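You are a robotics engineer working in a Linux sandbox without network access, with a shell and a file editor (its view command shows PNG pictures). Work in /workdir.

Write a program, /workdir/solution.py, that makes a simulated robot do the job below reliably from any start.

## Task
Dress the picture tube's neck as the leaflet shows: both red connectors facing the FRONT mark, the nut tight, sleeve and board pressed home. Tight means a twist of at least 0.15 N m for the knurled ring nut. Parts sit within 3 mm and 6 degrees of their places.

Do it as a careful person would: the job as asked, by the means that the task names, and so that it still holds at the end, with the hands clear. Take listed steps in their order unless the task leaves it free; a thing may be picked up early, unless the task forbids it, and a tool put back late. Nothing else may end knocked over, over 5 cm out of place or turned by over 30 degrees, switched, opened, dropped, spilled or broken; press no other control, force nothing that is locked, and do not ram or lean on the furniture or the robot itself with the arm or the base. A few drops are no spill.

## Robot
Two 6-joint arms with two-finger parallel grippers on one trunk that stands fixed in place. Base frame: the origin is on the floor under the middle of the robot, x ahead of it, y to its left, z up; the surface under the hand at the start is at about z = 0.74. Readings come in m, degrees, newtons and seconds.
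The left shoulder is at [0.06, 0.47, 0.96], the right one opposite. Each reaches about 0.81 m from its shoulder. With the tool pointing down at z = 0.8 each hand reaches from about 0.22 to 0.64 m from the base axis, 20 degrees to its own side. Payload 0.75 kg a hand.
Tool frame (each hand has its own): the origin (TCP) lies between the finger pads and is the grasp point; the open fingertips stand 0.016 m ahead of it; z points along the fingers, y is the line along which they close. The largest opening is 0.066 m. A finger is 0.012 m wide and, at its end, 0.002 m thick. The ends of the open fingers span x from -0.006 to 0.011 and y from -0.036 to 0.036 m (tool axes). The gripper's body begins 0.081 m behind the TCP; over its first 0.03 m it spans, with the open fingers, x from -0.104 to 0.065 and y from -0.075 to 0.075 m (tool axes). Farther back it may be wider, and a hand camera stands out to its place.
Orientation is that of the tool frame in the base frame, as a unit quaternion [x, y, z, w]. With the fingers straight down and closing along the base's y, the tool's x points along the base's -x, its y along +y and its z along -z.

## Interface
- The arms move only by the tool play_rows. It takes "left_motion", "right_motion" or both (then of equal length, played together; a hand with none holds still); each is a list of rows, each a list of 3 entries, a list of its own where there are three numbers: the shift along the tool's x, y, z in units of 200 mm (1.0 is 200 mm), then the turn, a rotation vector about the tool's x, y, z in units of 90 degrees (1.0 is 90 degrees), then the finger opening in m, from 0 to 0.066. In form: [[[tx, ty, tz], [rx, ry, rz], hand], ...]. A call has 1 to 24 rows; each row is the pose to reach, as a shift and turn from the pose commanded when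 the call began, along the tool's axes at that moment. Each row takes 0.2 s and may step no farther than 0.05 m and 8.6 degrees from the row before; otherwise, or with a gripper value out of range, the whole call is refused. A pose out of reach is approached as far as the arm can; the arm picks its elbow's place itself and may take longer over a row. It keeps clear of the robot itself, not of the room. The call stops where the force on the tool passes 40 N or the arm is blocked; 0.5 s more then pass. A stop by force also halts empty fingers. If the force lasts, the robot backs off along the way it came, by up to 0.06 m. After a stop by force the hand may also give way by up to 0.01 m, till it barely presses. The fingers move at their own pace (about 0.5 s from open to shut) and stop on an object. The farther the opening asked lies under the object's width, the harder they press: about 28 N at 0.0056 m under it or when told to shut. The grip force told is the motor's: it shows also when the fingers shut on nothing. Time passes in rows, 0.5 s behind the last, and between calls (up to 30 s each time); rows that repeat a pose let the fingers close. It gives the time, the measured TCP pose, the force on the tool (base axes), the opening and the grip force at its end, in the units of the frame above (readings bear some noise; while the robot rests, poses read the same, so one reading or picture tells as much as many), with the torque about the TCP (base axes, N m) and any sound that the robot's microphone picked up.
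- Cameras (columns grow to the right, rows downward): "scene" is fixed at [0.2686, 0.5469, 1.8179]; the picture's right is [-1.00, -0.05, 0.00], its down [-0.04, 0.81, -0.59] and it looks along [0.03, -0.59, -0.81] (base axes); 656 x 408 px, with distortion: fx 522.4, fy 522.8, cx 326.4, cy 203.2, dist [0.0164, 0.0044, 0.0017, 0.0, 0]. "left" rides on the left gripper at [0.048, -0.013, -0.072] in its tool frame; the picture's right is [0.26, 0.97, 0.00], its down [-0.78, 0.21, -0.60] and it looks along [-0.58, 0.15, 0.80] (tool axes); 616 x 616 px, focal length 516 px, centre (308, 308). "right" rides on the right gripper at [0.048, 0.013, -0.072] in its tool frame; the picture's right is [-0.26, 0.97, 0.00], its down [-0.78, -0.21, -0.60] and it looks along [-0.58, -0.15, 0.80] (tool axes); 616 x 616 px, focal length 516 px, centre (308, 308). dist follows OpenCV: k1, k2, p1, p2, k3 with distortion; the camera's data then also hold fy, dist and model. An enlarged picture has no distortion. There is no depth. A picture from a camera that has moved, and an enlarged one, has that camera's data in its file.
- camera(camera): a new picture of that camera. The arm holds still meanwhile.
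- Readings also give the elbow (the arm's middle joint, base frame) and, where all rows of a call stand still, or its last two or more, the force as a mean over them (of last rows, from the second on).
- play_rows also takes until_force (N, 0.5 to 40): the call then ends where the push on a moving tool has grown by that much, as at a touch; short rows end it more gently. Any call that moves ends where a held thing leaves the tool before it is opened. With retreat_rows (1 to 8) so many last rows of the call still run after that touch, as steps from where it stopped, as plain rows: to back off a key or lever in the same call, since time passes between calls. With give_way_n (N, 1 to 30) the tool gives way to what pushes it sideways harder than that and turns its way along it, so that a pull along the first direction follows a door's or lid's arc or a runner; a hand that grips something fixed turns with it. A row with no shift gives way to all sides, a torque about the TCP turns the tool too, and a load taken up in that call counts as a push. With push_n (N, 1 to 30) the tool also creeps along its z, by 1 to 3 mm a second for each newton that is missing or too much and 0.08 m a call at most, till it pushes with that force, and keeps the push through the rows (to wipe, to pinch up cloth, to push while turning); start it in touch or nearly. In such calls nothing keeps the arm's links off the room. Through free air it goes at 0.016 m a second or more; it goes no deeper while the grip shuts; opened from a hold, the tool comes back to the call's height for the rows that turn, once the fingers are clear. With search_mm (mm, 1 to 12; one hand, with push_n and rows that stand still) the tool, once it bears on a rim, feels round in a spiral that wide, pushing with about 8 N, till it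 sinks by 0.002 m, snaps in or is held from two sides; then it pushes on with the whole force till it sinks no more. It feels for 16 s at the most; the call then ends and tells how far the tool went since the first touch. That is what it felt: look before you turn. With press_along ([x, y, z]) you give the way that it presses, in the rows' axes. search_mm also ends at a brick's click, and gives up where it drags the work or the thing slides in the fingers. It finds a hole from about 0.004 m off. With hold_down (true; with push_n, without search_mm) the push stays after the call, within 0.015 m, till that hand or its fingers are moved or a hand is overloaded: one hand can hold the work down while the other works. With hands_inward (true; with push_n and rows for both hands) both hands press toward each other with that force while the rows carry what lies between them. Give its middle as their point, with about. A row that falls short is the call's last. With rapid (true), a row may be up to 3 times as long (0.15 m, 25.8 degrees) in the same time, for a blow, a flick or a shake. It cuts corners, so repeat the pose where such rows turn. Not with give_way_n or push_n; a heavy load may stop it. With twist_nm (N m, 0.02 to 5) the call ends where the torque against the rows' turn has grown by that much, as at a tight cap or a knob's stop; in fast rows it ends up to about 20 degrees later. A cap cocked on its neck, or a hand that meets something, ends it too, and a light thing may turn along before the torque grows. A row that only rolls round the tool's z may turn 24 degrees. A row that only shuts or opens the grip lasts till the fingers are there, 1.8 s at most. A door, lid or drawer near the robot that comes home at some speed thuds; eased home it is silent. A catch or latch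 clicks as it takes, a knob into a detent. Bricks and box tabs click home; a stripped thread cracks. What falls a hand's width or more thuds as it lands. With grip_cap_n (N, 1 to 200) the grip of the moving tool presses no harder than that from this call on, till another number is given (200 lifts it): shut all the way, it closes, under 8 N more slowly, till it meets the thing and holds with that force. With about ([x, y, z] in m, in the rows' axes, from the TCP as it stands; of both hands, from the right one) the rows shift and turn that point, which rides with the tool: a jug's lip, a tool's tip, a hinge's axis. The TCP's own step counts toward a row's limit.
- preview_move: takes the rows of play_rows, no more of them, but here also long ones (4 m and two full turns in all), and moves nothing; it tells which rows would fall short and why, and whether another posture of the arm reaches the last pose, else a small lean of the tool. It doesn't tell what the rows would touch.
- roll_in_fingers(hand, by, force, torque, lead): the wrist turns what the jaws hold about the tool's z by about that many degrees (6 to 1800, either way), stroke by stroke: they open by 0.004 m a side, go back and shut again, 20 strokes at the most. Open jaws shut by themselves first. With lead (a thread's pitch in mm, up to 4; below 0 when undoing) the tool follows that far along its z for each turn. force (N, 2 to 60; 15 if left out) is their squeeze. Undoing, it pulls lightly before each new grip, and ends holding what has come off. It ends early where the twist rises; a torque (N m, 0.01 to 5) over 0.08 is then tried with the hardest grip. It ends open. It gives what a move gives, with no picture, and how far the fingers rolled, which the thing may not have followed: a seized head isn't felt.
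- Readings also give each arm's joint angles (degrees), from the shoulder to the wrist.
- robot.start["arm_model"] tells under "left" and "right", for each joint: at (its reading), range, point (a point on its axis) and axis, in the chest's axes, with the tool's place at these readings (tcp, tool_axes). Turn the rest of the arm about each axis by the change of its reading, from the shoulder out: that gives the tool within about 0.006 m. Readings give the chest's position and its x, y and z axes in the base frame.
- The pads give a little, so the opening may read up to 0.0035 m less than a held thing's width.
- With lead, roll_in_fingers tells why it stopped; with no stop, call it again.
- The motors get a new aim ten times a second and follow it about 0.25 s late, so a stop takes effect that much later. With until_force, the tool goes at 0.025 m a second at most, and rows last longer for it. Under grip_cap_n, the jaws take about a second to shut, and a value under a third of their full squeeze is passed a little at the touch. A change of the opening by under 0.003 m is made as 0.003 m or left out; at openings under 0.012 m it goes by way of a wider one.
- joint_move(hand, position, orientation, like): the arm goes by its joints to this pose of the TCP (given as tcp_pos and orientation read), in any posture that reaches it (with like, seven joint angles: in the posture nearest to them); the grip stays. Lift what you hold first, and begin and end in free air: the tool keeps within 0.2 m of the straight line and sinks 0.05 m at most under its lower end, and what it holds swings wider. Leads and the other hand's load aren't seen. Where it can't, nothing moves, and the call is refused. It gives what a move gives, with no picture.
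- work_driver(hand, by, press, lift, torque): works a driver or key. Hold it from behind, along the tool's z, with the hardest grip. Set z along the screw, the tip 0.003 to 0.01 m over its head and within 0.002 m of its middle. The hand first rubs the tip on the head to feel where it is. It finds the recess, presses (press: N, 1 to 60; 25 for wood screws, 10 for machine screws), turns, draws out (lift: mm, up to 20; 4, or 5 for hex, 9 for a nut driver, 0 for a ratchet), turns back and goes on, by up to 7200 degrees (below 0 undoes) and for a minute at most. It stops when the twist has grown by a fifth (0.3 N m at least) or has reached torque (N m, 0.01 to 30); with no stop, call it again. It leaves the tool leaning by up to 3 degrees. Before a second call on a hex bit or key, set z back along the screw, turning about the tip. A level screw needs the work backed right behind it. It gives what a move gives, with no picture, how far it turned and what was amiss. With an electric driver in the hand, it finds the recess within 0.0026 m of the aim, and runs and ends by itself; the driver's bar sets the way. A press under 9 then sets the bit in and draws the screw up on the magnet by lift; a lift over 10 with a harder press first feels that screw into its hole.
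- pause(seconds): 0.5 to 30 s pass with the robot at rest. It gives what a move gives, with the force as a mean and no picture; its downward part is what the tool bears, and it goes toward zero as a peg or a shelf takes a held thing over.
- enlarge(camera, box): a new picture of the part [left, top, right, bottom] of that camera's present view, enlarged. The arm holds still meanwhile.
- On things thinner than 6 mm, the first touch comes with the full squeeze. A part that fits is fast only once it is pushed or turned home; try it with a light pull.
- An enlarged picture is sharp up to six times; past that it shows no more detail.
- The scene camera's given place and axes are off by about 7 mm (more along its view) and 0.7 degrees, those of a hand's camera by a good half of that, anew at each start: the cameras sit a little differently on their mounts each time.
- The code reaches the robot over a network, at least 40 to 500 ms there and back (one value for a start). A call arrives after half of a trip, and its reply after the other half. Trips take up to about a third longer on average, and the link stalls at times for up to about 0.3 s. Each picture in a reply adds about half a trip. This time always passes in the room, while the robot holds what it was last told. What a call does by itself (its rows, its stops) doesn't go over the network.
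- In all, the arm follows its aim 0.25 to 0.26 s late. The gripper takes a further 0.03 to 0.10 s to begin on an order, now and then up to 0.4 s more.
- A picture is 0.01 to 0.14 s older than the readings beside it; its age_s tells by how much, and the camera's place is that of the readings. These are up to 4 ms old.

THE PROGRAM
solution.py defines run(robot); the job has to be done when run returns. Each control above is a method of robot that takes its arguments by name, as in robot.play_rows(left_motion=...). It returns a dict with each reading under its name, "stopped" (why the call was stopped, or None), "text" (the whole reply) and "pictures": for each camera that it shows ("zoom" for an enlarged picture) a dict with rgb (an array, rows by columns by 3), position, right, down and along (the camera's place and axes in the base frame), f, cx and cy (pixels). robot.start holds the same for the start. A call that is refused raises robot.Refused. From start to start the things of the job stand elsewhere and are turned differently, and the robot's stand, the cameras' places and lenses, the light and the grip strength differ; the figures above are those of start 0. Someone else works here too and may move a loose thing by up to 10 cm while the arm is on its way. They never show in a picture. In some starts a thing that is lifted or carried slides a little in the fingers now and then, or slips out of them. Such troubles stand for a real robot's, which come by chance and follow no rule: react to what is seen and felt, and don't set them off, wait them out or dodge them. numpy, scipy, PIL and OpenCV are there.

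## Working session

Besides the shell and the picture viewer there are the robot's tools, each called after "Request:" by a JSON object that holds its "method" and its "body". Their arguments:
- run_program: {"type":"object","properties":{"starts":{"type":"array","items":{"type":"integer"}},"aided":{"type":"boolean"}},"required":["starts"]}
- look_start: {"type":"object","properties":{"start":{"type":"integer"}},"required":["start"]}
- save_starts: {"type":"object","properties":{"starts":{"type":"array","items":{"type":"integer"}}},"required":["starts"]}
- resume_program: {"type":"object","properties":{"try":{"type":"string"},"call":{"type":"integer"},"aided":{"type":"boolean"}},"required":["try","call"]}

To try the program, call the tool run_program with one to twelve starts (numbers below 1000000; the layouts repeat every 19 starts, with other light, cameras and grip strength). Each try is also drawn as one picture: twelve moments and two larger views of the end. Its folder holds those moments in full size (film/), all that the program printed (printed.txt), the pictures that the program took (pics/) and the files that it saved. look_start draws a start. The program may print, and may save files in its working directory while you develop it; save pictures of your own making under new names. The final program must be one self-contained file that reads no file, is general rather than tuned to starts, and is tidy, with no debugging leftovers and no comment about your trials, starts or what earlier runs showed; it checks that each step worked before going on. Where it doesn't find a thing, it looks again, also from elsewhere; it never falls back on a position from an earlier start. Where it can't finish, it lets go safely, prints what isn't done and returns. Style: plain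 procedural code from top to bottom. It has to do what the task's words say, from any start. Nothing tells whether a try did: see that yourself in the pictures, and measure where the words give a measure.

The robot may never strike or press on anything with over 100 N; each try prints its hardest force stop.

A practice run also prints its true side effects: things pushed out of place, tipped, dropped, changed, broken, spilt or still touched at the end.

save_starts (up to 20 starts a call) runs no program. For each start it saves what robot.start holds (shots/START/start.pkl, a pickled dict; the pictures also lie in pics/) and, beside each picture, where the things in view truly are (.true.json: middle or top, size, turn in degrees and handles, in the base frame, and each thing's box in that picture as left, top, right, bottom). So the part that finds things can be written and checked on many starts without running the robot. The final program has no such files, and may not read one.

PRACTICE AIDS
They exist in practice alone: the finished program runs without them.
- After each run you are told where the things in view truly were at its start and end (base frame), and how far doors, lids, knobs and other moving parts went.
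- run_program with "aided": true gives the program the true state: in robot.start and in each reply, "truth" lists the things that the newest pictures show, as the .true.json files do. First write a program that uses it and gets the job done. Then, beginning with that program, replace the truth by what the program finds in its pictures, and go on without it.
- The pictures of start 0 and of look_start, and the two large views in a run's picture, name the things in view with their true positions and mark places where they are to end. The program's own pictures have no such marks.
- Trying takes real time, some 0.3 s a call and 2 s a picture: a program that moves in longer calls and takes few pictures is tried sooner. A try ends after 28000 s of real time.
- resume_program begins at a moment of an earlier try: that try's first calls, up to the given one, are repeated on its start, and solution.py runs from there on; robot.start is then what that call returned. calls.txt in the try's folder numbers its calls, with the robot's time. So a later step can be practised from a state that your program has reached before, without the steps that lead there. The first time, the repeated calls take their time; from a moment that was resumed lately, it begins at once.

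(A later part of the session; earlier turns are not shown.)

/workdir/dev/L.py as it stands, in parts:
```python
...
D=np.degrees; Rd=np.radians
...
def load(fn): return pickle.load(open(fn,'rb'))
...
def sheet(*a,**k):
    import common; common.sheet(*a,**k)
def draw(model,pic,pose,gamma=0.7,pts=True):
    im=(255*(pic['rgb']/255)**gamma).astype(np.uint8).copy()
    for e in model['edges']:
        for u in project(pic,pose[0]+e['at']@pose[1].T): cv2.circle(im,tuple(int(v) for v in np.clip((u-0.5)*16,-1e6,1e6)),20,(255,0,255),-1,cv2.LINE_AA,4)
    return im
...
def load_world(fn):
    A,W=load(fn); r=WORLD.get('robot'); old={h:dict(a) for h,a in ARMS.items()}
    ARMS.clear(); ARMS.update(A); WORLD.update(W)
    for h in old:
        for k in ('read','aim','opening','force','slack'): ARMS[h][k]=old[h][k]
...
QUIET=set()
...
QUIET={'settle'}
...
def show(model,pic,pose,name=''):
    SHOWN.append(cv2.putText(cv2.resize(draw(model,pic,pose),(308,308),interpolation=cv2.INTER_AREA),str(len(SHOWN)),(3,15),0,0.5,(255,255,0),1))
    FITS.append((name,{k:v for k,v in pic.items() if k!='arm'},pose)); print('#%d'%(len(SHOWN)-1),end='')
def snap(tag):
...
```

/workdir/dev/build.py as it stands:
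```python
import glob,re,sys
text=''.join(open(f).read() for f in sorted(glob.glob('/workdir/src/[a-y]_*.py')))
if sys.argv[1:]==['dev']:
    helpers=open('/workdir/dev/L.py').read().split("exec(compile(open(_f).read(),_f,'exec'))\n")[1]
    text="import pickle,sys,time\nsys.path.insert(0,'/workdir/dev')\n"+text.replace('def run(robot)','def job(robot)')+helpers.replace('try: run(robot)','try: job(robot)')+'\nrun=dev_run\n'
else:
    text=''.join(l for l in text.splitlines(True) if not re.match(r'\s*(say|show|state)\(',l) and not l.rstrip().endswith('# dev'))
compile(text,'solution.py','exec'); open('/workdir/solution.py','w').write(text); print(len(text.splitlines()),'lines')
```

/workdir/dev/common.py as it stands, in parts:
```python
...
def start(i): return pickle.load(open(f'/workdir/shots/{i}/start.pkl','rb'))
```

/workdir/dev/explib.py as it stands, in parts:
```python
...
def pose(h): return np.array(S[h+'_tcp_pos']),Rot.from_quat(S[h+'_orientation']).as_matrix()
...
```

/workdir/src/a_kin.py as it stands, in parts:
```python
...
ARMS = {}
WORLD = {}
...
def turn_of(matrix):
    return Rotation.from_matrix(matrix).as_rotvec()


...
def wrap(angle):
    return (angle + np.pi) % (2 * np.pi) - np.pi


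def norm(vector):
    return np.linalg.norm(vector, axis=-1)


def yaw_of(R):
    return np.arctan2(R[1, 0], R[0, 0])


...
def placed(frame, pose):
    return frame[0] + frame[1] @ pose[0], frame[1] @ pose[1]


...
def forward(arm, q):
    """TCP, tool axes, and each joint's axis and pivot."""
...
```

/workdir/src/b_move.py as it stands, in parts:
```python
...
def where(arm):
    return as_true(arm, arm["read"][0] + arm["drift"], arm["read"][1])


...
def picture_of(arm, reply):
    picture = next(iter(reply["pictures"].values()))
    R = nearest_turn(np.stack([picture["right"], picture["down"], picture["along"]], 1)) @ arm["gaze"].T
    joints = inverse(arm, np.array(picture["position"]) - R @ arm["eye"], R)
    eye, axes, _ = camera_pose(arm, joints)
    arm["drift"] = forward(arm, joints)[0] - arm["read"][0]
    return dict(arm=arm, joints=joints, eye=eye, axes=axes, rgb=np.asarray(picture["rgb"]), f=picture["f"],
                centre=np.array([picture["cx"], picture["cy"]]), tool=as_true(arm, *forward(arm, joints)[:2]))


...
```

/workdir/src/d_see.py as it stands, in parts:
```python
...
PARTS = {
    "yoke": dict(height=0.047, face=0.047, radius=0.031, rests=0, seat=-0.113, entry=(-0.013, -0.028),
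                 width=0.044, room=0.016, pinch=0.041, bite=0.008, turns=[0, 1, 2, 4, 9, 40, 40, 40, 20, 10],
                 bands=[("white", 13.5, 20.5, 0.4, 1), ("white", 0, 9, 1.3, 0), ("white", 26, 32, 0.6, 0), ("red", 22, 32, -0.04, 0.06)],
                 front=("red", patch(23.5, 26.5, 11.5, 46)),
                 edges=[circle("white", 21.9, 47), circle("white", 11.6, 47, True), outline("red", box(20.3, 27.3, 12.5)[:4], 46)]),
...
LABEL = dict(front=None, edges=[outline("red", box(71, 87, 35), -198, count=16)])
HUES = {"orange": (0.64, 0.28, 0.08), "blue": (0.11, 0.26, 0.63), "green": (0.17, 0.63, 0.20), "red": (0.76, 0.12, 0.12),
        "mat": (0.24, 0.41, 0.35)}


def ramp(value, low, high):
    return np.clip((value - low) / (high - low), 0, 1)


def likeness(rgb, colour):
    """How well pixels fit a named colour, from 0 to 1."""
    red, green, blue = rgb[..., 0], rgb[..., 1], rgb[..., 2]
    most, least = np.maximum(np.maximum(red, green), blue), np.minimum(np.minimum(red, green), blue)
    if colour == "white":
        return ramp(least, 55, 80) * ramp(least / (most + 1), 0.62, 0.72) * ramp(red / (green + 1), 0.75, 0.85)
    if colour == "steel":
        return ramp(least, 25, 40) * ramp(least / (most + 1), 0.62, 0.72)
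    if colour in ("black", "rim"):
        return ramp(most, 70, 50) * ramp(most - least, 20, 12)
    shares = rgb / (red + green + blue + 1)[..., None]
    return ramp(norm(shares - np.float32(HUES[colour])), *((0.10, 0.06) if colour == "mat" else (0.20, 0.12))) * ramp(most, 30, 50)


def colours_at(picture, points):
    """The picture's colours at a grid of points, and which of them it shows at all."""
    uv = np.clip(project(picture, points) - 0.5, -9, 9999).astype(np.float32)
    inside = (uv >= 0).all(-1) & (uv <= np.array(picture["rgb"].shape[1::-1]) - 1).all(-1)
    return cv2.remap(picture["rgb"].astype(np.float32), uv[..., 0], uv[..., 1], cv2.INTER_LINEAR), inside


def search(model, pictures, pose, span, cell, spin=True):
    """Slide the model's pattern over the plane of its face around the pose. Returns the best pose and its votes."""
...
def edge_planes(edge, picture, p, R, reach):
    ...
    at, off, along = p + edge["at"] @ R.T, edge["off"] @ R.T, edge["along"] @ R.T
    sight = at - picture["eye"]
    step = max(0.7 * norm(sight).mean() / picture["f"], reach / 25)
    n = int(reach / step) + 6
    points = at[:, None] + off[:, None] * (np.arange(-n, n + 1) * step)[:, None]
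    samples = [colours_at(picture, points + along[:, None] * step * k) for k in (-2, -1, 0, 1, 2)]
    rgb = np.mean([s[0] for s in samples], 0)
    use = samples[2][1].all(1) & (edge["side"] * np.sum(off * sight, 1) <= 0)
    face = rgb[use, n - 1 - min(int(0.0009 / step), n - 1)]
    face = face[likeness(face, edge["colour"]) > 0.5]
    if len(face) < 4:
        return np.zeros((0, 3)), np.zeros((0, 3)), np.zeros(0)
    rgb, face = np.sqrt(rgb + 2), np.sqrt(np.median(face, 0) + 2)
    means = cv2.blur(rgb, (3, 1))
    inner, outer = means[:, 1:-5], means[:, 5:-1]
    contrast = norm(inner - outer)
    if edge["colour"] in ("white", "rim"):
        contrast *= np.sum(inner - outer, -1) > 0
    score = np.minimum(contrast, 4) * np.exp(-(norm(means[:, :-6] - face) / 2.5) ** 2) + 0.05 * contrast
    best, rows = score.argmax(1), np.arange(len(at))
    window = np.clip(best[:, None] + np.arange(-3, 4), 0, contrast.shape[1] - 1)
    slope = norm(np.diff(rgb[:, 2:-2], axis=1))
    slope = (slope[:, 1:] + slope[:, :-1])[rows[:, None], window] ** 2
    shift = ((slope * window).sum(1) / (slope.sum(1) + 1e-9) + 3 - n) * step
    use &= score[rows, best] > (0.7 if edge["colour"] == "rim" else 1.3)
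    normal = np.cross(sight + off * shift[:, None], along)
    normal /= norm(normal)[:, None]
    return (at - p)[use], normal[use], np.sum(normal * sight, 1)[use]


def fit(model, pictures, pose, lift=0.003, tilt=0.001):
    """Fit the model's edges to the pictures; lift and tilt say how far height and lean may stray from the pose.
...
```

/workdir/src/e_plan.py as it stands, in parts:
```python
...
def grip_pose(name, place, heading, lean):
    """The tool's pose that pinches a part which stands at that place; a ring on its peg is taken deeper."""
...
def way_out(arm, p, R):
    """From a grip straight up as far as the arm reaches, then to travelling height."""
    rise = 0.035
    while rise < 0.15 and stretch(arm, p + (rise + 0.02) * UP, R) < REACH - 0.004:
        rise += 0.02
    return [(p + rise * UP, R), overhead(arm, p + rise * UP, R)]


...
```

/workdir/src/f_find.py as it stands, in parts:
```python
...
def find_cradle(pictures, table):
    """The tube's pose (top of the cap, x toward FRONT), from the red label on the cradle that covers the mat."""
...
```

View /workdir/pics/a.png

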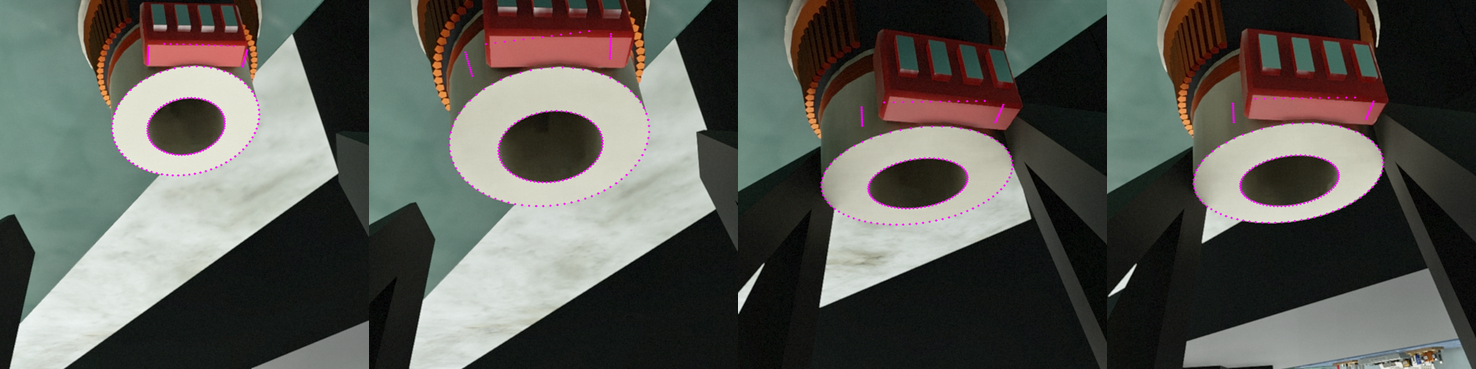

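```bash
cd /workdir && for r in runs/029_* runs/030_*; do echo $r; grep -E "leg |held " $r/printed.txt | grep -E "yoke" | cut -c1-150; done; python3 - <<'E'
import sys; sys.path.insert(0,'dev')
from L import *
from common import start
s=start(23) if __import__('os').path.exists('shots/23') else None
print([k for k in (s or start(0))])
E
ls shots
```

```text
runs/029_start23
runs/029_start26
runs/029_start31
runs/029_start35
runs/030_start23
leg yoke left lean 21 turn 270 cost 77 [0.26   0.     0.7407]
leg yoke left lean 28 turn 270 cost 79 [0.26   0.     0.7407]
#3  held yoke [20.4 -2.6 46.3] moved [-0.9 -2.5  0. ] [-0.2 -0.3  1.5] agree 0.80 open 49.5
#4  held yoke [20.6 -2.6 46.1] moved [ 0.2  0.  -0.2] [-1.1  0.1 -2. ] agree 0.76 open 49.5
#5  held yoke [20.4 -2.6 46.3] moved [-0.1 -0.   0.2] [ 1.  -0.   1.9] agree 0.84 open 49.5
leg yoke right lean 28 turn 200 cost 22 None
#8  held yoke [20.6  0.  46.5] moved [ 0.1 -0.5  0.2] [ 0.1  0.1 -0.1] agree 0.57 open 43.6
#9  held yoke [20.6  0.1 47.3] moved [-0.   0.1  0.8] [-0.2 -0.5 -0.1] agree 0.72 open 43.2
runs/030_start26
leg yoke right lean 0 turn 0 cost 3 None
#2  held yoke [ 0.8  0.1 48.1] moved [ 0.2  0.9 -0.3] [-0.1  0.3  2.1] agree 0.87 open 43.5
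#3  held yoke [ 0.5  0.  48.1] moved [-0.3 -0.   0. ] [ 0.1 -0.5 -0.1] agree 0.66 open 43.5
#4  held yoke [ 0.7  0.2 49. ] moved [0.2 0.1 0.9] [-0.2  0.4 -0.1] agree 0.64 open 43.2
runs/030_start31
leg yoke right lean 21 turn 90 cost 73 [ 0.31   -0.2     0.7379]
#2  held yoke [15.9  3.6 47.2] moved [ 0.   3.5 -0.4] [-0.6  0.3 -0.5] agree 0.70 open 49.5
#3  held yoke [16.3  3.6 47. ] moved [ 0.3  0.1 -0.2] [0.2 0.4 0.7] agree 0.60 open 49.5
#4  held yoke [16.1  3.6 47.1] moved [-0.2 -0.   0.1] [-0.4 -0.2 -1.3] agree 1.00 open 49.5
leg yoke right lean 14 turn 200 cost 12 None
#7  held yoke [10.   0.2 49.4] moved [ 0.3  0.4 -0.5] [ 0.1 -0.1 -0.4] agree 0.86 open 42.8
#8  held yoke [10.   0.3 49.4] moved [ 0.  0. -0.] [-0. -0. -0.] agree 0.86 open 42.8
#9  held yoke [10.3  0.4 49.2] moved [ 0.3  0.1 -0.2] [-0.   0.2  0.3] agree 0.76 open 42.8
runs/030_start35
leg yoke left lean 35 turn 150 cost 35 None
#2  held yoke [26.7 -0.3 44.5] moved [0.  1.3 0.6] [-0.7 -0.3 -1.3] agree 0.78 open 43.3
#3  held yoke [26.7 -0.3 44.6] moved [-0.1  0.   0.1] [-0. -0.  0.] agree 0.79 open 43.3
#4  held yoke [26.9 -0.4 44.4] moved [ 0.2 -0.1 -0.2] [1.  0.1 1.4] agree 0.66 open 43.3
['stopped', 'text', 'time', 'left_tcp_pos', 'left_orientation', 'left_ft_force', 'left_torque', 'left_opening', 'left_gripper_force', 'left_joint angles', 'left_elbow', 'right_tcp_pos', 'right_orientation', 'right_ft_force', 'right_torque', 'right_opening', 'right_gripper_force', 'right_joint angles', 'right_elbow', 'chest position', 'chest axes', 'pictures', 'arm_model']
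0
1
10
11
12
13
14
15
16
17
18
2
3
4
5
6
7
8
9
```

```bash
cd /workdir && python3 - <<'E'
import sys; sys.path.insert(0,'dev')
from L import *
A,W=load('runs/030_start23/ck_trouble1.pkl')
a=A['right']; p,R=where(a); print(p, placed((p,R),a['load'])[0], a['opening'], a['came_from'])
g=grip_pose('yoke',*a['came_from'],Rd(28)); WORLD.update(W)
g=grip_pose('yoke',*a['came_from'],Rd(28)); print(g[0],[w[0] for w in way_out(a,*g)])
E
ls runs/030_start23/film; cat dev/v4.py
```

```text
[ 0.2626 -0.0021  1.0059] [ 0.2584 -0.0007  0.9545] 0.034 (array([ 0.2587, -0.0001,  0.7411]), np.float64(2.5882125249707024))
[ 0.2618 -0.002   0.7915] [array([ 0.2618, -0.002 ,  0.9465]), array([ 0.2618, -0.002 ,  1.0357])]
00_0s.png
01_20s.png
02_46s.png
03_64s.png
04_104s.png
05_130s.png
06_190s.png
07_232s.png
08_288s.png
09_328s.png
10_415s.png
11_466s.png
import sys; sys.path.insert(0,'/workdir/dev')
from L import *
ims=[]
for n in sys.argv[1:]:
    ARMS.clear(); WORLD.clear(); load_world('/workdir/dev/w%s.pkl'%n)
    S=600; im=np.full((int(0.85*S),int(1.3*S),3),255,np.uint8)
    def P(p): return (int((0.6-p[1])*S),int((0.87-p[0])*S))
    for m,ax,hx,hy,r in zip(*obstacles()):
        if hx==0: cv2.circle(im,P(m),int(r*S),(0,0,0),1)
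        else: cv2.polylines(im,[np.array([P(m+ax@[a*(hx+r),b*(hy+r),0]) for a,b in ((1,1),(1,-1),(-1,-1),(-1,1))])],True,(120,120,120),1)
    for name,(p,R) in WORLD['loose'].items():
        cv2.putText(im,name[:3],P(p),0,0.45,(200,0,0),1)
        if 'front' in PARTS[name]: cv2.line(im,P(p),P(p+R[:,0]*0.04),(255,0,0),2)
    p,R=WORLD['tube']; cv2.line(im,P(p),P(p+R[:,0]*0.1),(255,0,0),2)
    for a in ARMS.values():
        cv2.circle(im,P(a['shoulder']),5,(0,0,255),-1); cv2.circle(im,P(a['shoulder']),int(0.597*S),(0,0,255),1)
    for s in free_spots('yoke'): cv2.circle(im,P(s),3,(0,160,0),-1)
    cv2.putText(im,n,(5,20),0,0.7,(0,0,0),2)
    ims.append(im)
sheet(ims,'pics/a.png',2,1)
```

```bash
cd /workdir && python3 - <<'E'
import sys; sys.path.insert(0,'dev')
from L import *
ims=[]
for r in ('030_start26','030_start31','030_start35'):
    F=load('runs/%s/fits.pkl'%r)
    idx=[i for i,f in enumerate(F) if f[0]=='sleeve']; print(r,idx)
    ims+=[draw(PARTS['sleeve'],F[i][1],F[i][2]) for i in (idx[:3] if r.endswith('26') else idx)]
sheet(ims,'pics/a.png',5,0.5)
E
```

```text
030_start26 [6, 7, 8, 9, 10, 11, 12, 13]
030_start31 [11, 12, 13, 14, 15, 16]
030_start35 [6, 7, 8, 9, 10, 11]
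```

View /workdir/pics/a.png

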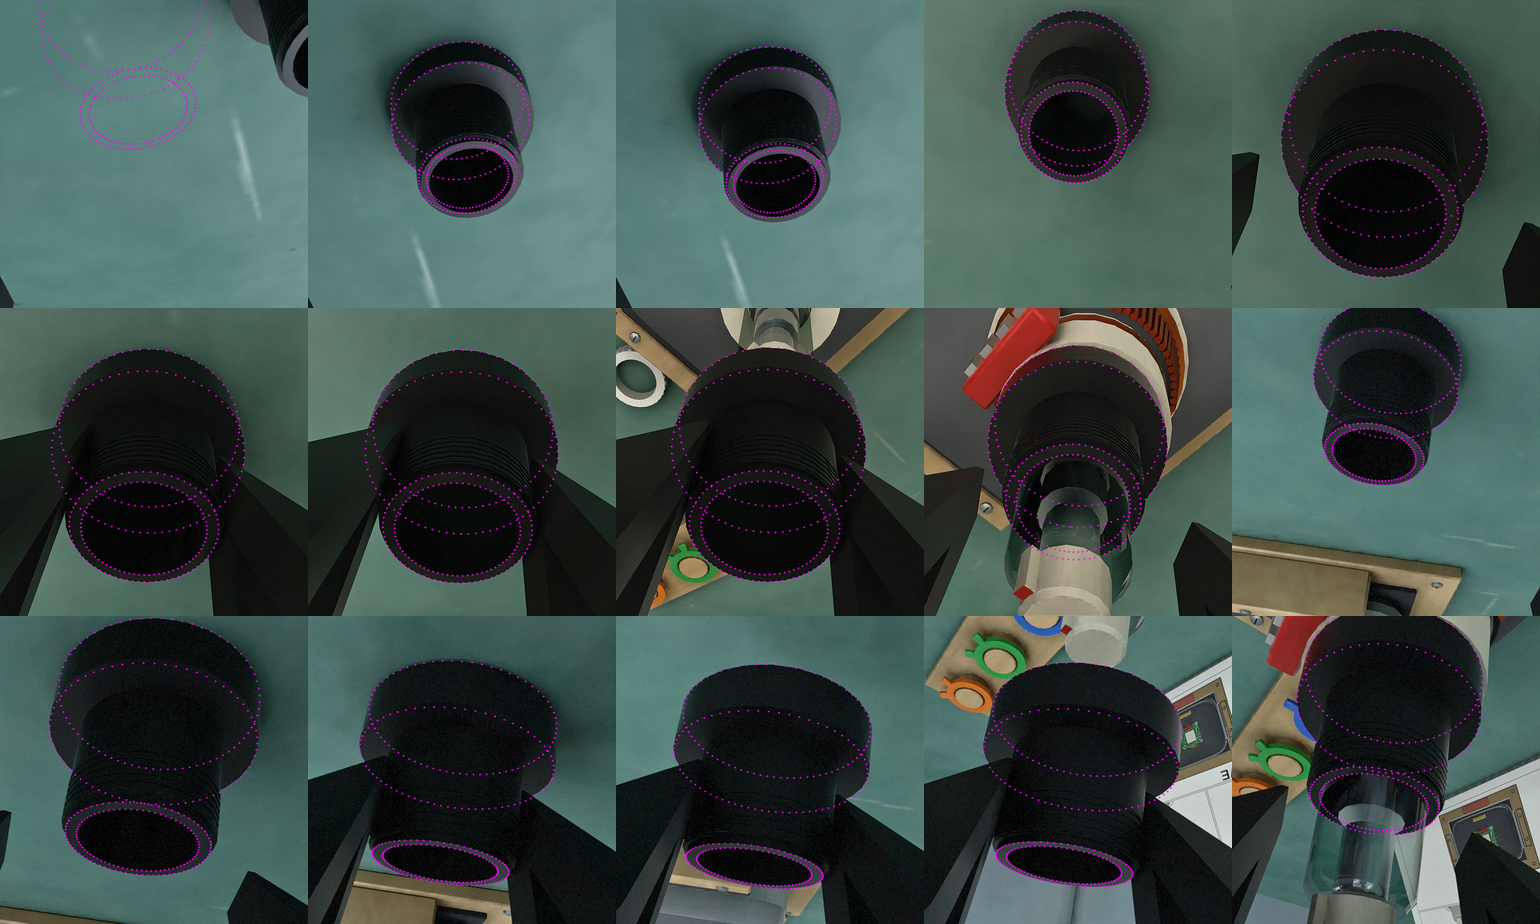

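```bash
cd /workdir && python3 - <<'E'
import sys; sys.path.insert(0,'dev')
from L import *
def ring(p,pose,r,z,n=8,d=(0,0,0)):
    a=np.arange(n)*2*np.pi/n
    pts=pose[0]+np.array(d)+np.c_[r*np.cos(a),r*np.sin(a),np.full(n,z)]@pose[1].T/1000
    return colours_at(p,pts[None])[0][0].astype(int).tolist()
for r,i in (('030_start26',7),('030_start31',12),('030_start35',7)):
    n,p,q=load('runs/%s/fits.pkl'%r)[i]
    print(r); print(' fl',ring(p,q,18.5,10)); print(' rim',ring(p,q,12.5,32)); print(' mat',ring(p,q,25,10))
for r,i in (('030_start23',6),('030_start23',1),('030_start31',1),('030_start35',1),('030_start26',1)):
    n,p,q=load('runs/%s/fits.pkl'%r)[i]
    pts=q[0]+np.array([[25,-6,46],[25,0,46],[25,6,46],[27.3,0,44],[0,17,47]])/1000@q[1].T
    print(r,colours_at(p,pts[None])[0][0].astype(int).tolist())
for r in ('030_start31','030_start35'):
  for n,p,q in load('runs/%s/fits.pkl'%r):
    if 'ring' in n and not globals().get(r+n): globals()[r+n]=1; print(r,n,ring(p,q,19,4,4))
E
```

```text
030_start26
 fl [[37, 42, 45], [0, 0, 0], [50, 57, 62], [47, 55, 59], [41, 47, 52], [12, 15, 16], [6, 8, 7], [18, 21, 24]]
 rim [[34, 40, 42], [2, 0, 2], [2, 1, 2], [37, 42, 44], [51, 57, 62], [24, 27, 30], [4, 6, 7], [32, 38, 41]]
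 mat [[61, 98, 93], [0, 0, 1], [45, 65, 66], [60, 94, 91], [42, 68, 65], [3, 5, 4], [8, 22, 19], [46, 75, 72]]
030_start31
 fl [[6, 7, 5], [5, 6, 5], [6, 6, 5], [12, 12, 11], [14, 14, 12], [2, 2, 2], [0, 0, 0], [1, 1, 1]]
 rim [[10, 10, 8], [10, 10, 8], [9, 9, 7], [8, 8, 7], [11, 10, 8], [12, 13, 10], [13, 13, 11], [12, 12, 10]]
 mat [[28, 45, 35], [26, 43, 34], [32, 51, 41], [37, 57, 46], [42, 64, 53], [48, 74, 62], [1, 2, 2], [12, 20, 14]]
030_start35
 fl [[8, 9, 9], [8, 9, 8], [6, 6, 7], [4, 8, 10], [14, 16, 15], [4, 7, 6], [7, 8, 9], [4, 5, 5]]
 rim [[12, 16, 16], [11, 13, 15], [15, 19, 20], [12, 14, 16], [15, 17, 16], [14, 18, 16], [15, 17, 20], [15, 18, 18]]
 mat [[28, 50, 45], [15, 30, 26], [3, 5, 4], [30, 53, 49], [47, 78, 73], [47, 83, 76], [0, 0, 0], [0, 2, 0]]
030_start23 [[196, 77, 72], [196, 80, 75], [192, 80, 74], [54, 4, 3], [214, 214, 193]]
030_start23 [[140, 19, 14], [144, 21, 15], [145, 21, 15], [147, 21, 16], [183, 176, 150]]
030_start31 [[114, 14, 9], [115, 16, 11], [113, 16, 10], [116, 16, 11], [164, 158, 131]]
030_start35 [[118, 22, 19], [116, 19, 18], [116, 17, 16], [98, 8, 7], [169, 175, 157]]
030_start26 [[153, 52, 53], [149, 49, 50], [143, 43, 45], [148, 48, 48], [130, 138, 124]]
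030_start31 orange ring [[156, 65, 18], [147, 59, 9], [146, 60, 13], [161, 68, 18]]
030_start31 blue ring [[40, 73, 147], [24, 62, 134], [25, 61, 130], [31, 69, 145]]
030_start31 green ring [[54, 121, 59], [38, 110, 46], [42, 113, 48], [52, 120, 58]]
030_start35 orange ring [[164, 74, 29], [153, 65, 17], [154, 67, 20], [168, 76, 29]]
030_start35 blue ring [[42, 70, 139], [28, 58, 128], [27, 57, 124], [32, 62, 133]]
030_start35 green ring [[44, 117, 60], [32, 107, 46], [31, 100, 45], [44, 117, 60]]
```

```bash
cd /workdir && python3 - <<'E'
import re
s=open('src/d_see.py').read()
s=s.replace('''HUES = {"orange": (0.64, 0.28, 0.08), "blue": (0.11, 0.26, 0.63), "green": (0.17, 0.63, 0.20), "red": (0.76, 0.12, 0.12),
        "mat": (0.24, 0.41, 0.35)}
''','''HUES = {"red": (1, 0.02, 0), "orange": (1, 0.35, 0), "blue": (0, 0.32, 1), "green": (0, 1, 0.16)}
''')
s=s.replace('''        return ramp(most, 70, 50) * ramp(most - least, 20, 12)
    shares = rgb / (red + green + blue + 1)[..., None]
    return ramp(norm(shares - np.float32(HUES[colour])), *((0.10, 0.06) if colour == "mat" else (0.20, 0.12))) * ramp(most, 30, 50)
''','''        return ramp(most, 100, 75) * ramp(most - least, 22, 14)
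    if colour == "mat":
        return ramp(norm(rgb / (red + green + blue + 1)[..., None] - np.float32([0.24, 0.41, 0.35])), 0.10, 0.06) * ramp(most, 30, 50)
    hue = (rgb - least[..., None]) / (most - least + 1)[..., None]
    return ramp(norm(hue - np.float32(HUES[colour])), 0.22, 0.14) * ramp(least / (most + 1), 0.62, 0.5) * ramp(most, 30, 50)
''')
old=s[s.index("    face = rgb[use, n - 1"):s.index("    best, rows = score.argmax(1)")]
new='''    face = rgb[use, n - 1 - min(int(0.0009 / step), n - 1)]
    face = face[likeness(face, edge["colour"]) > 0.5]
    if len(face) < 4:
        return np.zeros((0, 3)), np.zeros((0, 3)), np.zeros(0)
    own = likeness(cv2.blur(rgb, (3, 1)), edge["colour"])
    rgb, face = np.sqrt(rgb + 2), np.sqrt(np.median(face, 0) + 2)
    means = cv2.blur(rgb, (3, 1))
    inner, outer = means[:, 1:-5], means[:, 5:-1]
    contrast = norm(inner - outer)
    if edge["colour"] in ("white", "rim"):
        contrast *= np.sum(inner - outer, -1) > 0
    border = own[:, :-6] * (1 if edge["colour"] == "rim" else 1 - own[:, 6:])
    score = np.minimum(contrast, 4) * np.maximum(np.exp(-(norm(means[:, :-6] - face) / 2.5) ** 2), 0.8 * border) + 0.05 * contrast
'''
s=s.replace(old,new)
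open('src/d_see.py','w').write(s)
s=open('src/b_move.py').read()
s=s.replace('''    arm["drift"] = forward(arm, joints)[0] - arm["read"][0]
''','''    arm["drift"] = forward(arm, joints)[0] - arm["read"][0]
    TRUTH[0] = reply.get("truth")  # dev
''')
open('src/b_move.py','w').write(s)
s=open('dev/L.py').read()
s=s.replace("FITS.append((name,{k:v for k,v in pic.items() if k!='arm'},pose)); print('#%d'","FITS.append((name,dict({k:v for k,v in pic.items() if k!='arm'},truth=TRUTH[0],by=sys._getframe(1).f_code.co_name),pose)); print('#%d'")
s+="TRUTH=[None]\n"
open('dev/L.py','w').write(s)
E
cat > dev/x1.py <<'E'
import sys; sys.path.insert(0,'/workdir/dev')
from L import *
ims=[]
for r,idx in (('030_start26',range(7,11)),('030_start23',range(6,10)),('030_start31',range(11,17)),('030_start35',range(6,12))):
    F=load('runs/%s/fits.pkl'%r)
    for i in idx:
        n,p,q=F[i]; m=PARTS[n]
        f,v=search(m,[p],q,0.006,0.0007); f,a=fit(m,[p],f,0.002)
        print(r,i,n,((f[0]-q[0])*1000).round(1),D(turn_of(f[1]@q[1].T))[2].round(1),'votes %.2f agree %.2f'%(v,a)); ims.append(draw(m,p,f))
sheet(ims[:8],'pics/a.png',4,0.6)
E
python3 dev/x1.py; cat dev/v3.py
```

```text
030_start26 7 sleeve [-2.  -0.8  3.8] -0.0 votes 0.70 agree 0.82
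030_start26 8 sleeve [-2.  -0.7  3.7] -0.0 votes 0.70 agree 0.82
030_start26 9 sleeve [-1.9 -1.5  4.5] -0.0 votes 0.70 agree 0.82
030_start26 10 sleeve [-1.3  0.5  4.4] 0.0 votes 0.58 agree 0.84
030_start23 6 yoke [-0.1  0.1 -0.1] 0.5 votes 0.27 agree 0.90
030_start23 7 yoke [-0.   0.1 -0.1] -9.5 votes 0.27 agree 0.80
030_start23 8 yoke [-0.  0. -0.] -9.5 votes 0.42 agree 0.76
030_start23 9 yoke [-0.1  0.1 -0. ] -6.8 votes 0.93 agree 0.92
030_start31 11 sleeve [-0.  0.  0.] 0.0 votes 0.90 agree 0.83
030_start31 12 sleeve [ 0. -0. -0.] -0.0 votes 0.54 agree 0.81
030_start31 13 sleeve [ 0. -0. -0.] 0.0 votes 0.20 agree 0.74
030_start31 14 sleeve [-0.  0.  0.] 0.0 votes 0.29 agree 0.76
030_start31 15 sleeve [-0.  0.  0.] 0.0 votes 0.07 agree 0.72
030_start31 16 sleeve [ 0.8 -1.  -0. ] -0.0 votes 0.29 agree 0.32
030_start35 6 sleeve [-0. -0. -0.] 0.0 votes 0.63 agree 0.80
030_start35 7 sleeve [-0.  0.  0.] 0.0 votes 0.56 agree 0.84
030_start35 8 sleeve [-0.  0.  0.] -0.0 votes 0.48 agree 0.77
030_start35 9 sleeve [ 0. -0. -0.] 0.0 votes 0.51 agree 0.83
030_start35 10 sleeve [0. 0. 0.] -0.0 votes 0.22 agree 0.82
030_start35 11 sleeve [-0.  0.  0.] 0.0 votes 0.43 agree 0.49
import sys; sys.path.insert(0,'/workdir/dev')
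from L import *
import glob
for fn in sorted(glob.glob('/workdir/dev/w??.pkl')):
    if len(sys.argv)>1 and fn[-6:-4] not in sys.argv[1:]: continue
    ARMS.clear(); WORLD.clear(); load_world(fn); t0=time.time()
    T={t['name']:t for t in WORLD['truth']} if isinstance(WORLD['truth'],list) else WORLD['truth']
    out=[]
    for name,model in PARTS.items():
        pose,votes=search(model,WORLD['pictures'],(np.array([0.45,0,WORLD['table']+model['rests']]),np.eye(3)),(0.28,0.68),0.002)
        t=T.get(NAMES[name])
        e=norm(pose[0][:2]-t['centre'][:2])*1000 if t else -1
        eo=norm(pose[0][:2]-WORLD['loose'][name][0][:2])*1000
        out.append('%s %.1f e%.0f o%.0f'%(name[:3],votes,e,eo))
    lf=WORLD['leaflet']
    print(fn[-6:-4],' | '.join(out),'leaf',((lf[0][0]-T.get('leaflet',dict(centre=0))['centre'])*1000).round(0) if lf else None, '%.2f'%lf[0][2] if lf else '','%.0fs'%(time.time()-t0))
```

View /workdir/pics/a.png

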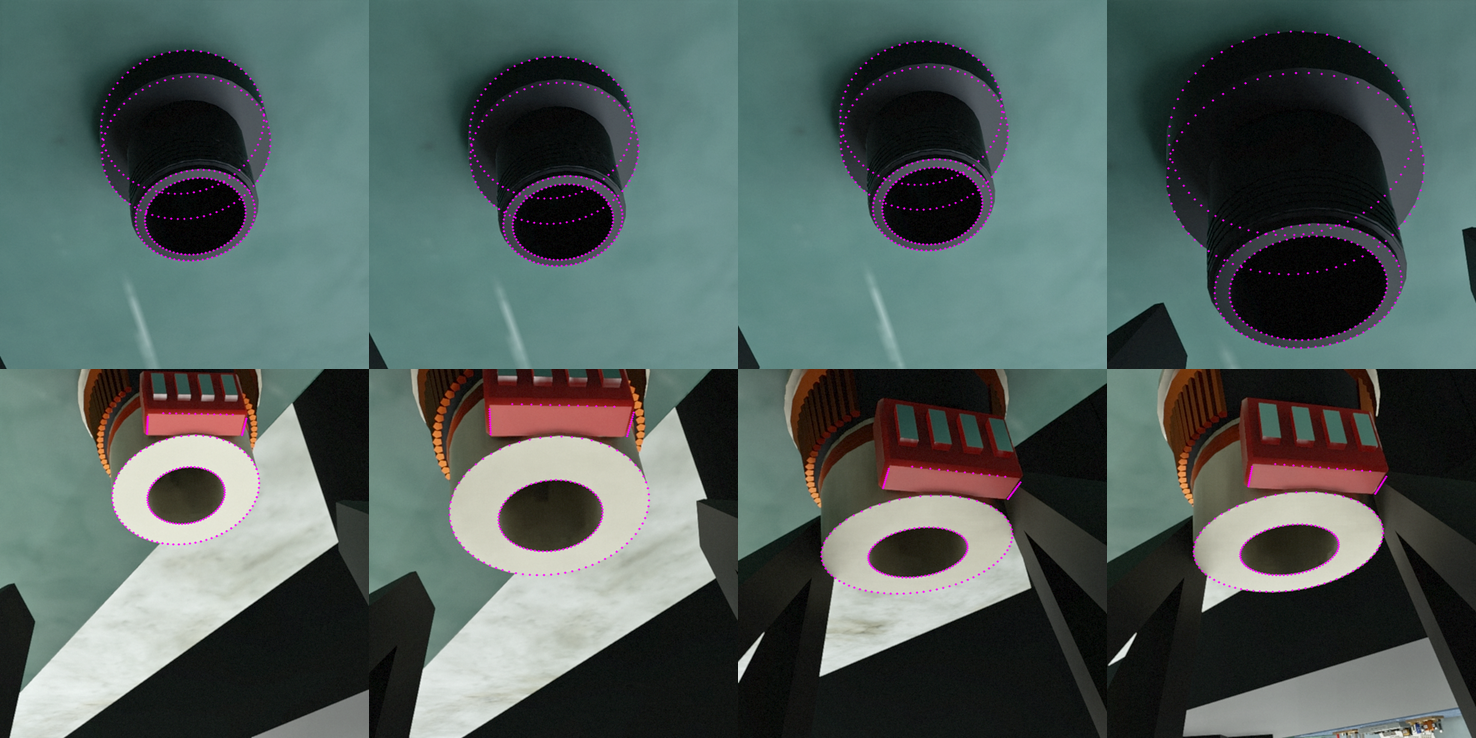

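```bash
cd /workdir && python3 dev/v3.py | cut -c1-190; python3 - <<'E'
import sys; sys.path.insert(0,'/workdir/dev')
from L import *
import glob
for fn in sorted(glob.glob('/workdir/dev/w??.pkl')):
    ARMS.clear(); WORLD.clear(); load_world(fn); QUIET.update({'cap rays','cradle score'})
    c,a=find_cradle(WORLD['pictures'],WORLD['table']); print(fn[-6:-4],((c-WORLD['tube'][0])*1000).round(1),round(D(wrap(yaw_of(a)-yaw_of(WORLD['tube'][1]))),1),end=' | ')
E
```

```text
19 yok 7.8 e6 o0 | sle 8.3 e8 o2 | ora 4.5 e4 o2 | blu 10.1 e6 o3 | gre 5.9 e3 o0 | nut 10.4 e4 o0 | boa 7.3 e4 o3 leaf [ 599. -291.  876.] 0.23 12s
20 yok 11.0 e2 o2 | sle 10.0 e3 o0 | ora 9.0 e2 o0 | blu 10.5 e4 o0 | gre 10.8 e2 o0 | nut 7.2 e4 o0 | boa 8.7 e1 o3 leaf [ 618. -183.  874.] 0.23 12s
21 yok 12.7 e3 o2 | sle 9.5 e4 o0 | ora 6.4 e5 o2 | blu 9.8 e3 o0 | gre 7.2 e5 o2 | nut 10.1 e3 o0 | boa 8.5 e0 o0 leaf [702. -88. 875.] 0.23 12s
22 yok 11.1 e4 o2 | sle 7.8 e4 o0 | ora 9.2 e-1 o2 | blu 10.7 e3 o3 | gre 10.2 e4 o3 | nut 10.7 e4 o0 | boa 6.5 e5 o2 leaf [664. -65. 874.] 0.23 11s
23 yok 9.2 e4 o0 | sle 10.0 e4 o2 | ora 9.7 e3 o0 | blu 9.8 e4 o2 | gre 9.2 e3 o2 | nut 7.0 e3 o2 | boa 8.8 e1 o2 leaf [748.  57. 875.] 0.23 12s
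24 yok 13.2 e1 o0 | sle 6.2 e5 o6 | ora 0.6 e488 o487 | blu 11.0 e3 o2 | gre 7.7 e3 o0 | nut 7.9 e1 o0 | boa 7.2 e3 o3 leaf [663. -80. 877.] 0.23 12s
26 yok 12.6 e10 o4 | sle 9.5 e2 o0 | ora 5.4 e12 o0 | blu 8.2 e10 o0 | gre 5.5 e12 o0 | nut 6.8 e7 o2 | boa 8.4 e6 o0 leaf [-1. 26.  3.] 0.24 12s
27 yok 8.7 e3 o0 | sle 9.9 e3 o2 | ora 7.3 e2 o0 | blu 13.8 e2 o2 | gre 9.5 e2 o0 | nut 9.1 e-1 o2 | boa 8.1 e2 o2 leaf [ 681. -100.  875.] 0.23 12s
28 yok 7.7 e3 o0 | sle 8.9 e7 o2 | ora 5.4 e1 o0 | blu 12.9 e5 o0 | gre 9.5 e4 o3 | nut 6.9 e3 o0 | boa 7.3 e3 o2 leaf [ 682. -248.  875.] 0.24 12s
29 yok 12.8 e4 o0 | sle 10.7 e7 o0 | ora 0.4 e-1 o331 | blu 10.9 e5 o0 | gre 8.2 e-1 o0 | nut 8.4 e1 o3 | boa 6.9 e1 o3 leaf [ 664. -126.  874.] 0.23 12s
30 yok 9.7 e2 o2 | sle 8.2 e2 o0 | ora 5.7 e2 o2 | blu 10.7 e4 o2 | gre 8.1 e4 o2 | nut 9.6 e2 o2 | boa 9.1 e1 o2 leaf [703.  32. 875.] 0.23 12s
31 yok 11.2 e8 o0 | sle 10.2 e3 o2 | ora 8.9 e14 o2 | blu 9.4 e11 o2 | gre 9.9 e12 o2 | nut 9.5 e7 o2 | boa 8.2 e4 o3 leaf [676.  38. 874.] 0.23 12s
32 yok 10.2 e1 o2 | sle 6.3 e4 o2 | ora 8.2 e2 o0 | blu 11.8 e3 o0 | gre 10.0 e1 o0 | nut 9.0 e1 o0 | boa 7.9 e-1 o4 leaf [641. -25. 873.] 0.23 12s
33 yok 9.8 e9 o0 | sle 8.0 e8 o2 | ora 6.5 e-1 o3 | blu 11.5 e-1 o0 | gre 9.0 e-1 o2 | nut 7.6 e8 o0 | boa 5.4 e5 o3 leaf [688. -80. 875.] 0.23 12s
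34 yok 8.3 e9 o2 | sle 7.8 e3 o8 | ora 2.3 e8 o2 | blu 11.2 e5 o0 | gre 9.3 e6 o0 | nut 8.5 e5 o2 | boa 5.3 e5 o2 leaf [ 624. -147.  876.] 0.23 12s
35 yok 11.9 e10 o0 | sle 9.9 e8 o0 | ora 8.1 e9 o0 | blu 12.0 e6 o0 | gre 9.5 e9 o0 | nut 8.1 e5 o0 | boa 4.4 e6 o3 leaf [ 628. -177.  874.] 0.23 13s
36 yok 13.2 e5 o2 | sle 7.1 e8 o10 | ora 4.6 e4 o0 | blu 13.0 e2 o0 | gre 11.3 e3 o0 | nut 9.4 e3 o0 | boa 5.7 e2 o2 leaf [ 669. -185.  874.] 0.24 13s
19 [0.2 2.  0.1] 0.2 | 20 [-0.   0.7  1.3] 0.1 | 21 [0.  0.7 0.4] -0.0 | 22 [ 0.  -1.2  0.1] 0.1 | 23 [0.6 0.3 1.2] 0.4 | 24 [-0.6  0.4 -0.6] 0.5 | 26 [ 1.5  0.3 -0.7] 0.3 | 27 [ 0.1 -0.2 -0.6] -0.1 | 28 [0.1 1.6 0. ] -0.0 | 29 [-2.9  0.8  0.6] 0.5 | 30 [-0.2  0.4  0.9] 0.2 | 31 [-0.8 -0.5  0.1] -0.7 | 32 [-1.8 -1.4 -0.2] -1.1 | 33 [ 0.6 -0.4  1.1] 0.2 | 34 [-1.  -0.7 -0. ] -0.2 | 35 [-2.  -1.2  1. ] -0.1 | 36 [-0.9  0.7  0.2] 0.0 | 
```

```bash
cd /workdir && python3 - <<'E'
s=open('src/d_see.py').read()
s=s.replace('''HUES = {"red": (1, 0.02, 0), "orange": (1, 0.35, 0), "blue": (0, 0.32, 1), "green": (0, 1, 0.16)}
''','''# Each colour with its white taken out, and how much white a highlight may add to it.
HUES = {"red": ((1, 0.02, 0), 0.6), "orange": ((1, 0.35, 0), 0.4), "blue": ((0, 0.32, 1), 0.6), "green": ((0, 1, 0.16), 0.6)}
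''')
s=s.replace("ramp(most - least, 22, 14)","ramp(most - least, 19, 12)")
s=s.replace('''    hue = (rgb - least[..., None]) / (most - least + 1)[..., None]
    return ramp(norm(hue - np.float32(HUES[colour])), 0.22, 0.14) * ramp(least / (most + 1), 0.62, 0.5) * ramp(most, 30, 50)
''','''    hue, (wanted, palest) = (rgb - least[..., None]) / (most - least + 1)[..., None], HUES[colour]
    return ramp(norm(hue - np.float32(wanted)), 0.22, 0.14) * ramp(least / (most + 1), palest, palest - 0.1) * ramp(most, 30, 50)
''')
open('src/d_see.py','w').write(s)
E
python3 dev/v3.py | cut -c1-125; python3 dev/x1.py | head -8
```

```text
19 yok 7.8 e6 o0 | sle 8.6 e6 o4 | ora 5.2 e4 o2 | blu 10.1 e6 o3 | gre 5.9 e3 o0 | nut 10.4 e4 o0 | boa 7.2 e4 o3 leaf [ 599
20 yok 11.0 e2 o2 | sle 10.4 e3 o0 | ora 9.2 e2 o0 | blu 10.5 e4 o0 | gre 10.8 e2 o0 | nut 7.2 e4 o0 | boa 8.7 e1 o3 leaf [ 6
21 yok 12.7 e3 o2 | sle 10.3 e2 o2 | ora 7.0 e5 o2 | blu 9.8 e3 o0 | gre 7.2 e5 o2 | nut 10.1 e3 o0 | boa 8.4 e0 o0 leaf [702
22 yok 11.1 e4 o2 | sle 8.1 e4 o0 | ora 9.9 e-1 o2 | blu 10.7 e2 o2 | gre 10.2 e4 o3 | nut 10.7 e4 o0 | boa 6.4 e5 o2 leaf [6
23 yok 9.2 e4 o0 | sle 10.3 e3 o3 | ora 10.3 e1 o2 | blu 9.8 e4 o2 | gre 9.2 e3 o2 | nut 7.0 e3 o2 | boa 8.7 e1 o2 leaf [748.
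24 yok 13.2 e1 o0 | sle 7.3 e3 o4 | ora 7.1 e3 o0 | blu 11.0 e3 o2 | gre 7.7 e3 o0 | nut 7.9 e1 o0 | boa 7.2 e3 o3 leaf [663.
26 yok 12.6 e10 o4 | sle 9.9 e2 o0 | ora 5.4 e12 o0 | blu 8.2 e10 o0 | gre 5.5 e12 o0 | nut 6.8 e7 o2 | boa 8.4 e6 o0 leaf [-
27 yok 8.7 e3 o0 | sle 10.2 e3 o2 | ora 7.8 e2 o0 | blu 13.7 e2 o2 | gre 9.5 e2 o0 | nut 9.1 e-1 o2 | boa 8.0 e2 o2 leaf [ 68
28 yok 7.7 e3 o0 | sle 9.4 e7 o2 | ora 9.6 e1 o0 | blu 12.9 e5 o0 | gre 9.5 e4 o3 | nut 6.9 e3 o0 | boa 7.3 e3 o2 leaf [ 682.
29 yok 12.8 e4 o0 | sle 12.2 e6 o2 | ora 9.7 e-1 o0 | blu 10.9 e5 o0 | gre 8.2 e-1 o0 | nut 8.4 e1 o3 | boa 6.8 e1 o3 leaf [ 
30 yok 9.7 e2 o2 | sle 8.6 e2 o0 | ora 5.9 e2 o3 | blu 10.7 e4 o2 | gre 8.1 e4 o2 | nut 9.6 e2 o2 | boa 9.1 e1 o2 leaf [703. 
31 yok 11.2 e8 o0 | sle 10.8 e3 o2 | ora 9.4 e14 o2 | blu 9.4 e11 o2 | gre 9.9 e12 o2 | nut 9.5 e7 o2 | boa 8.2 e4 o3 leaf [6
32 yok 10.2 e1 o2 | sle 7.7 e4 o2 | ora 8.2 e2 o0 | blu 11.8 e3 o0 | gre 10.0 e1 o0 | nut 9.0 e1 o0 | boa 7.8 e-1 o4 leaf [64
33 yok 9.8 e9 o0 | sle 8.7 e8 o2 | ora 7.2 e-1 o3 | blu 11.5 e-1 o0 | gre 9.0 e-1 o2 | nut 7.6 e8 o0 | boa 5.3 e5 o3 leaf [68
34 yok 8.3 e9 o2 | sle 8.7 e5 o6 | ora 8.3 e8 o2 | blu 11.2 e5 o0 | gre 9.3 e6 o0 | nut 8.5 e5 o2 | boa 5.2 e5 o2 leaf [ 624.
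35 yok 11.9 e10 o0 | sle 10.2 e8 o0 | ora 8.2 e9 o0 | blu 12.0 e6 o0 | gre 9.5 e9 o0 | nut 8.1 e5 o0 | boa 4.3 e6 o3 leaf [ 6
36 yok 13.2 e5 o2 | sle 9.0 e1 o2 | ora 8.2 e4 o0 | blu 13.0 e2 o0 | gre 11.3 e3 o0 | nut 9.4 e3 o0 | boa 5.6 e2 o2 leaf [ 66
030_start26 7 sleeve [-2.  -0.7  3.8] -0.0 votes 0.70 agree 0.81
030_start26 8 sleeve [-2.  -0.7  3.7] -0.0 votes 0.70 agree 0.81
030_start26 9 sleeve [-1.8 -1.5  4.5] -0.0 votes 0.70 agree 0.81
030_start26 10 sleeve [-1.2  0.5  4.4] 0.0 votes 0.60 agree 0.83
030_start23 6 yoke [-0.1  0.1 -0.1] 0.5 votes 0.27 agree 0.90
030_start23 7 yoke [-0.   0.1 -0.1] -9.5 votes 0.27 agree 0.80
030_start23 8 yoke [-0.  0. -0.] -9.5 votes 0.42 agree 0.76
030_start23 9 yoke [-0.1  0.1 -0. ] -6.8 votes 0.93 agree 0.92
```

```bash
cd /workdir && python3 dev/build.py dev
```

```text
1295 lines
```

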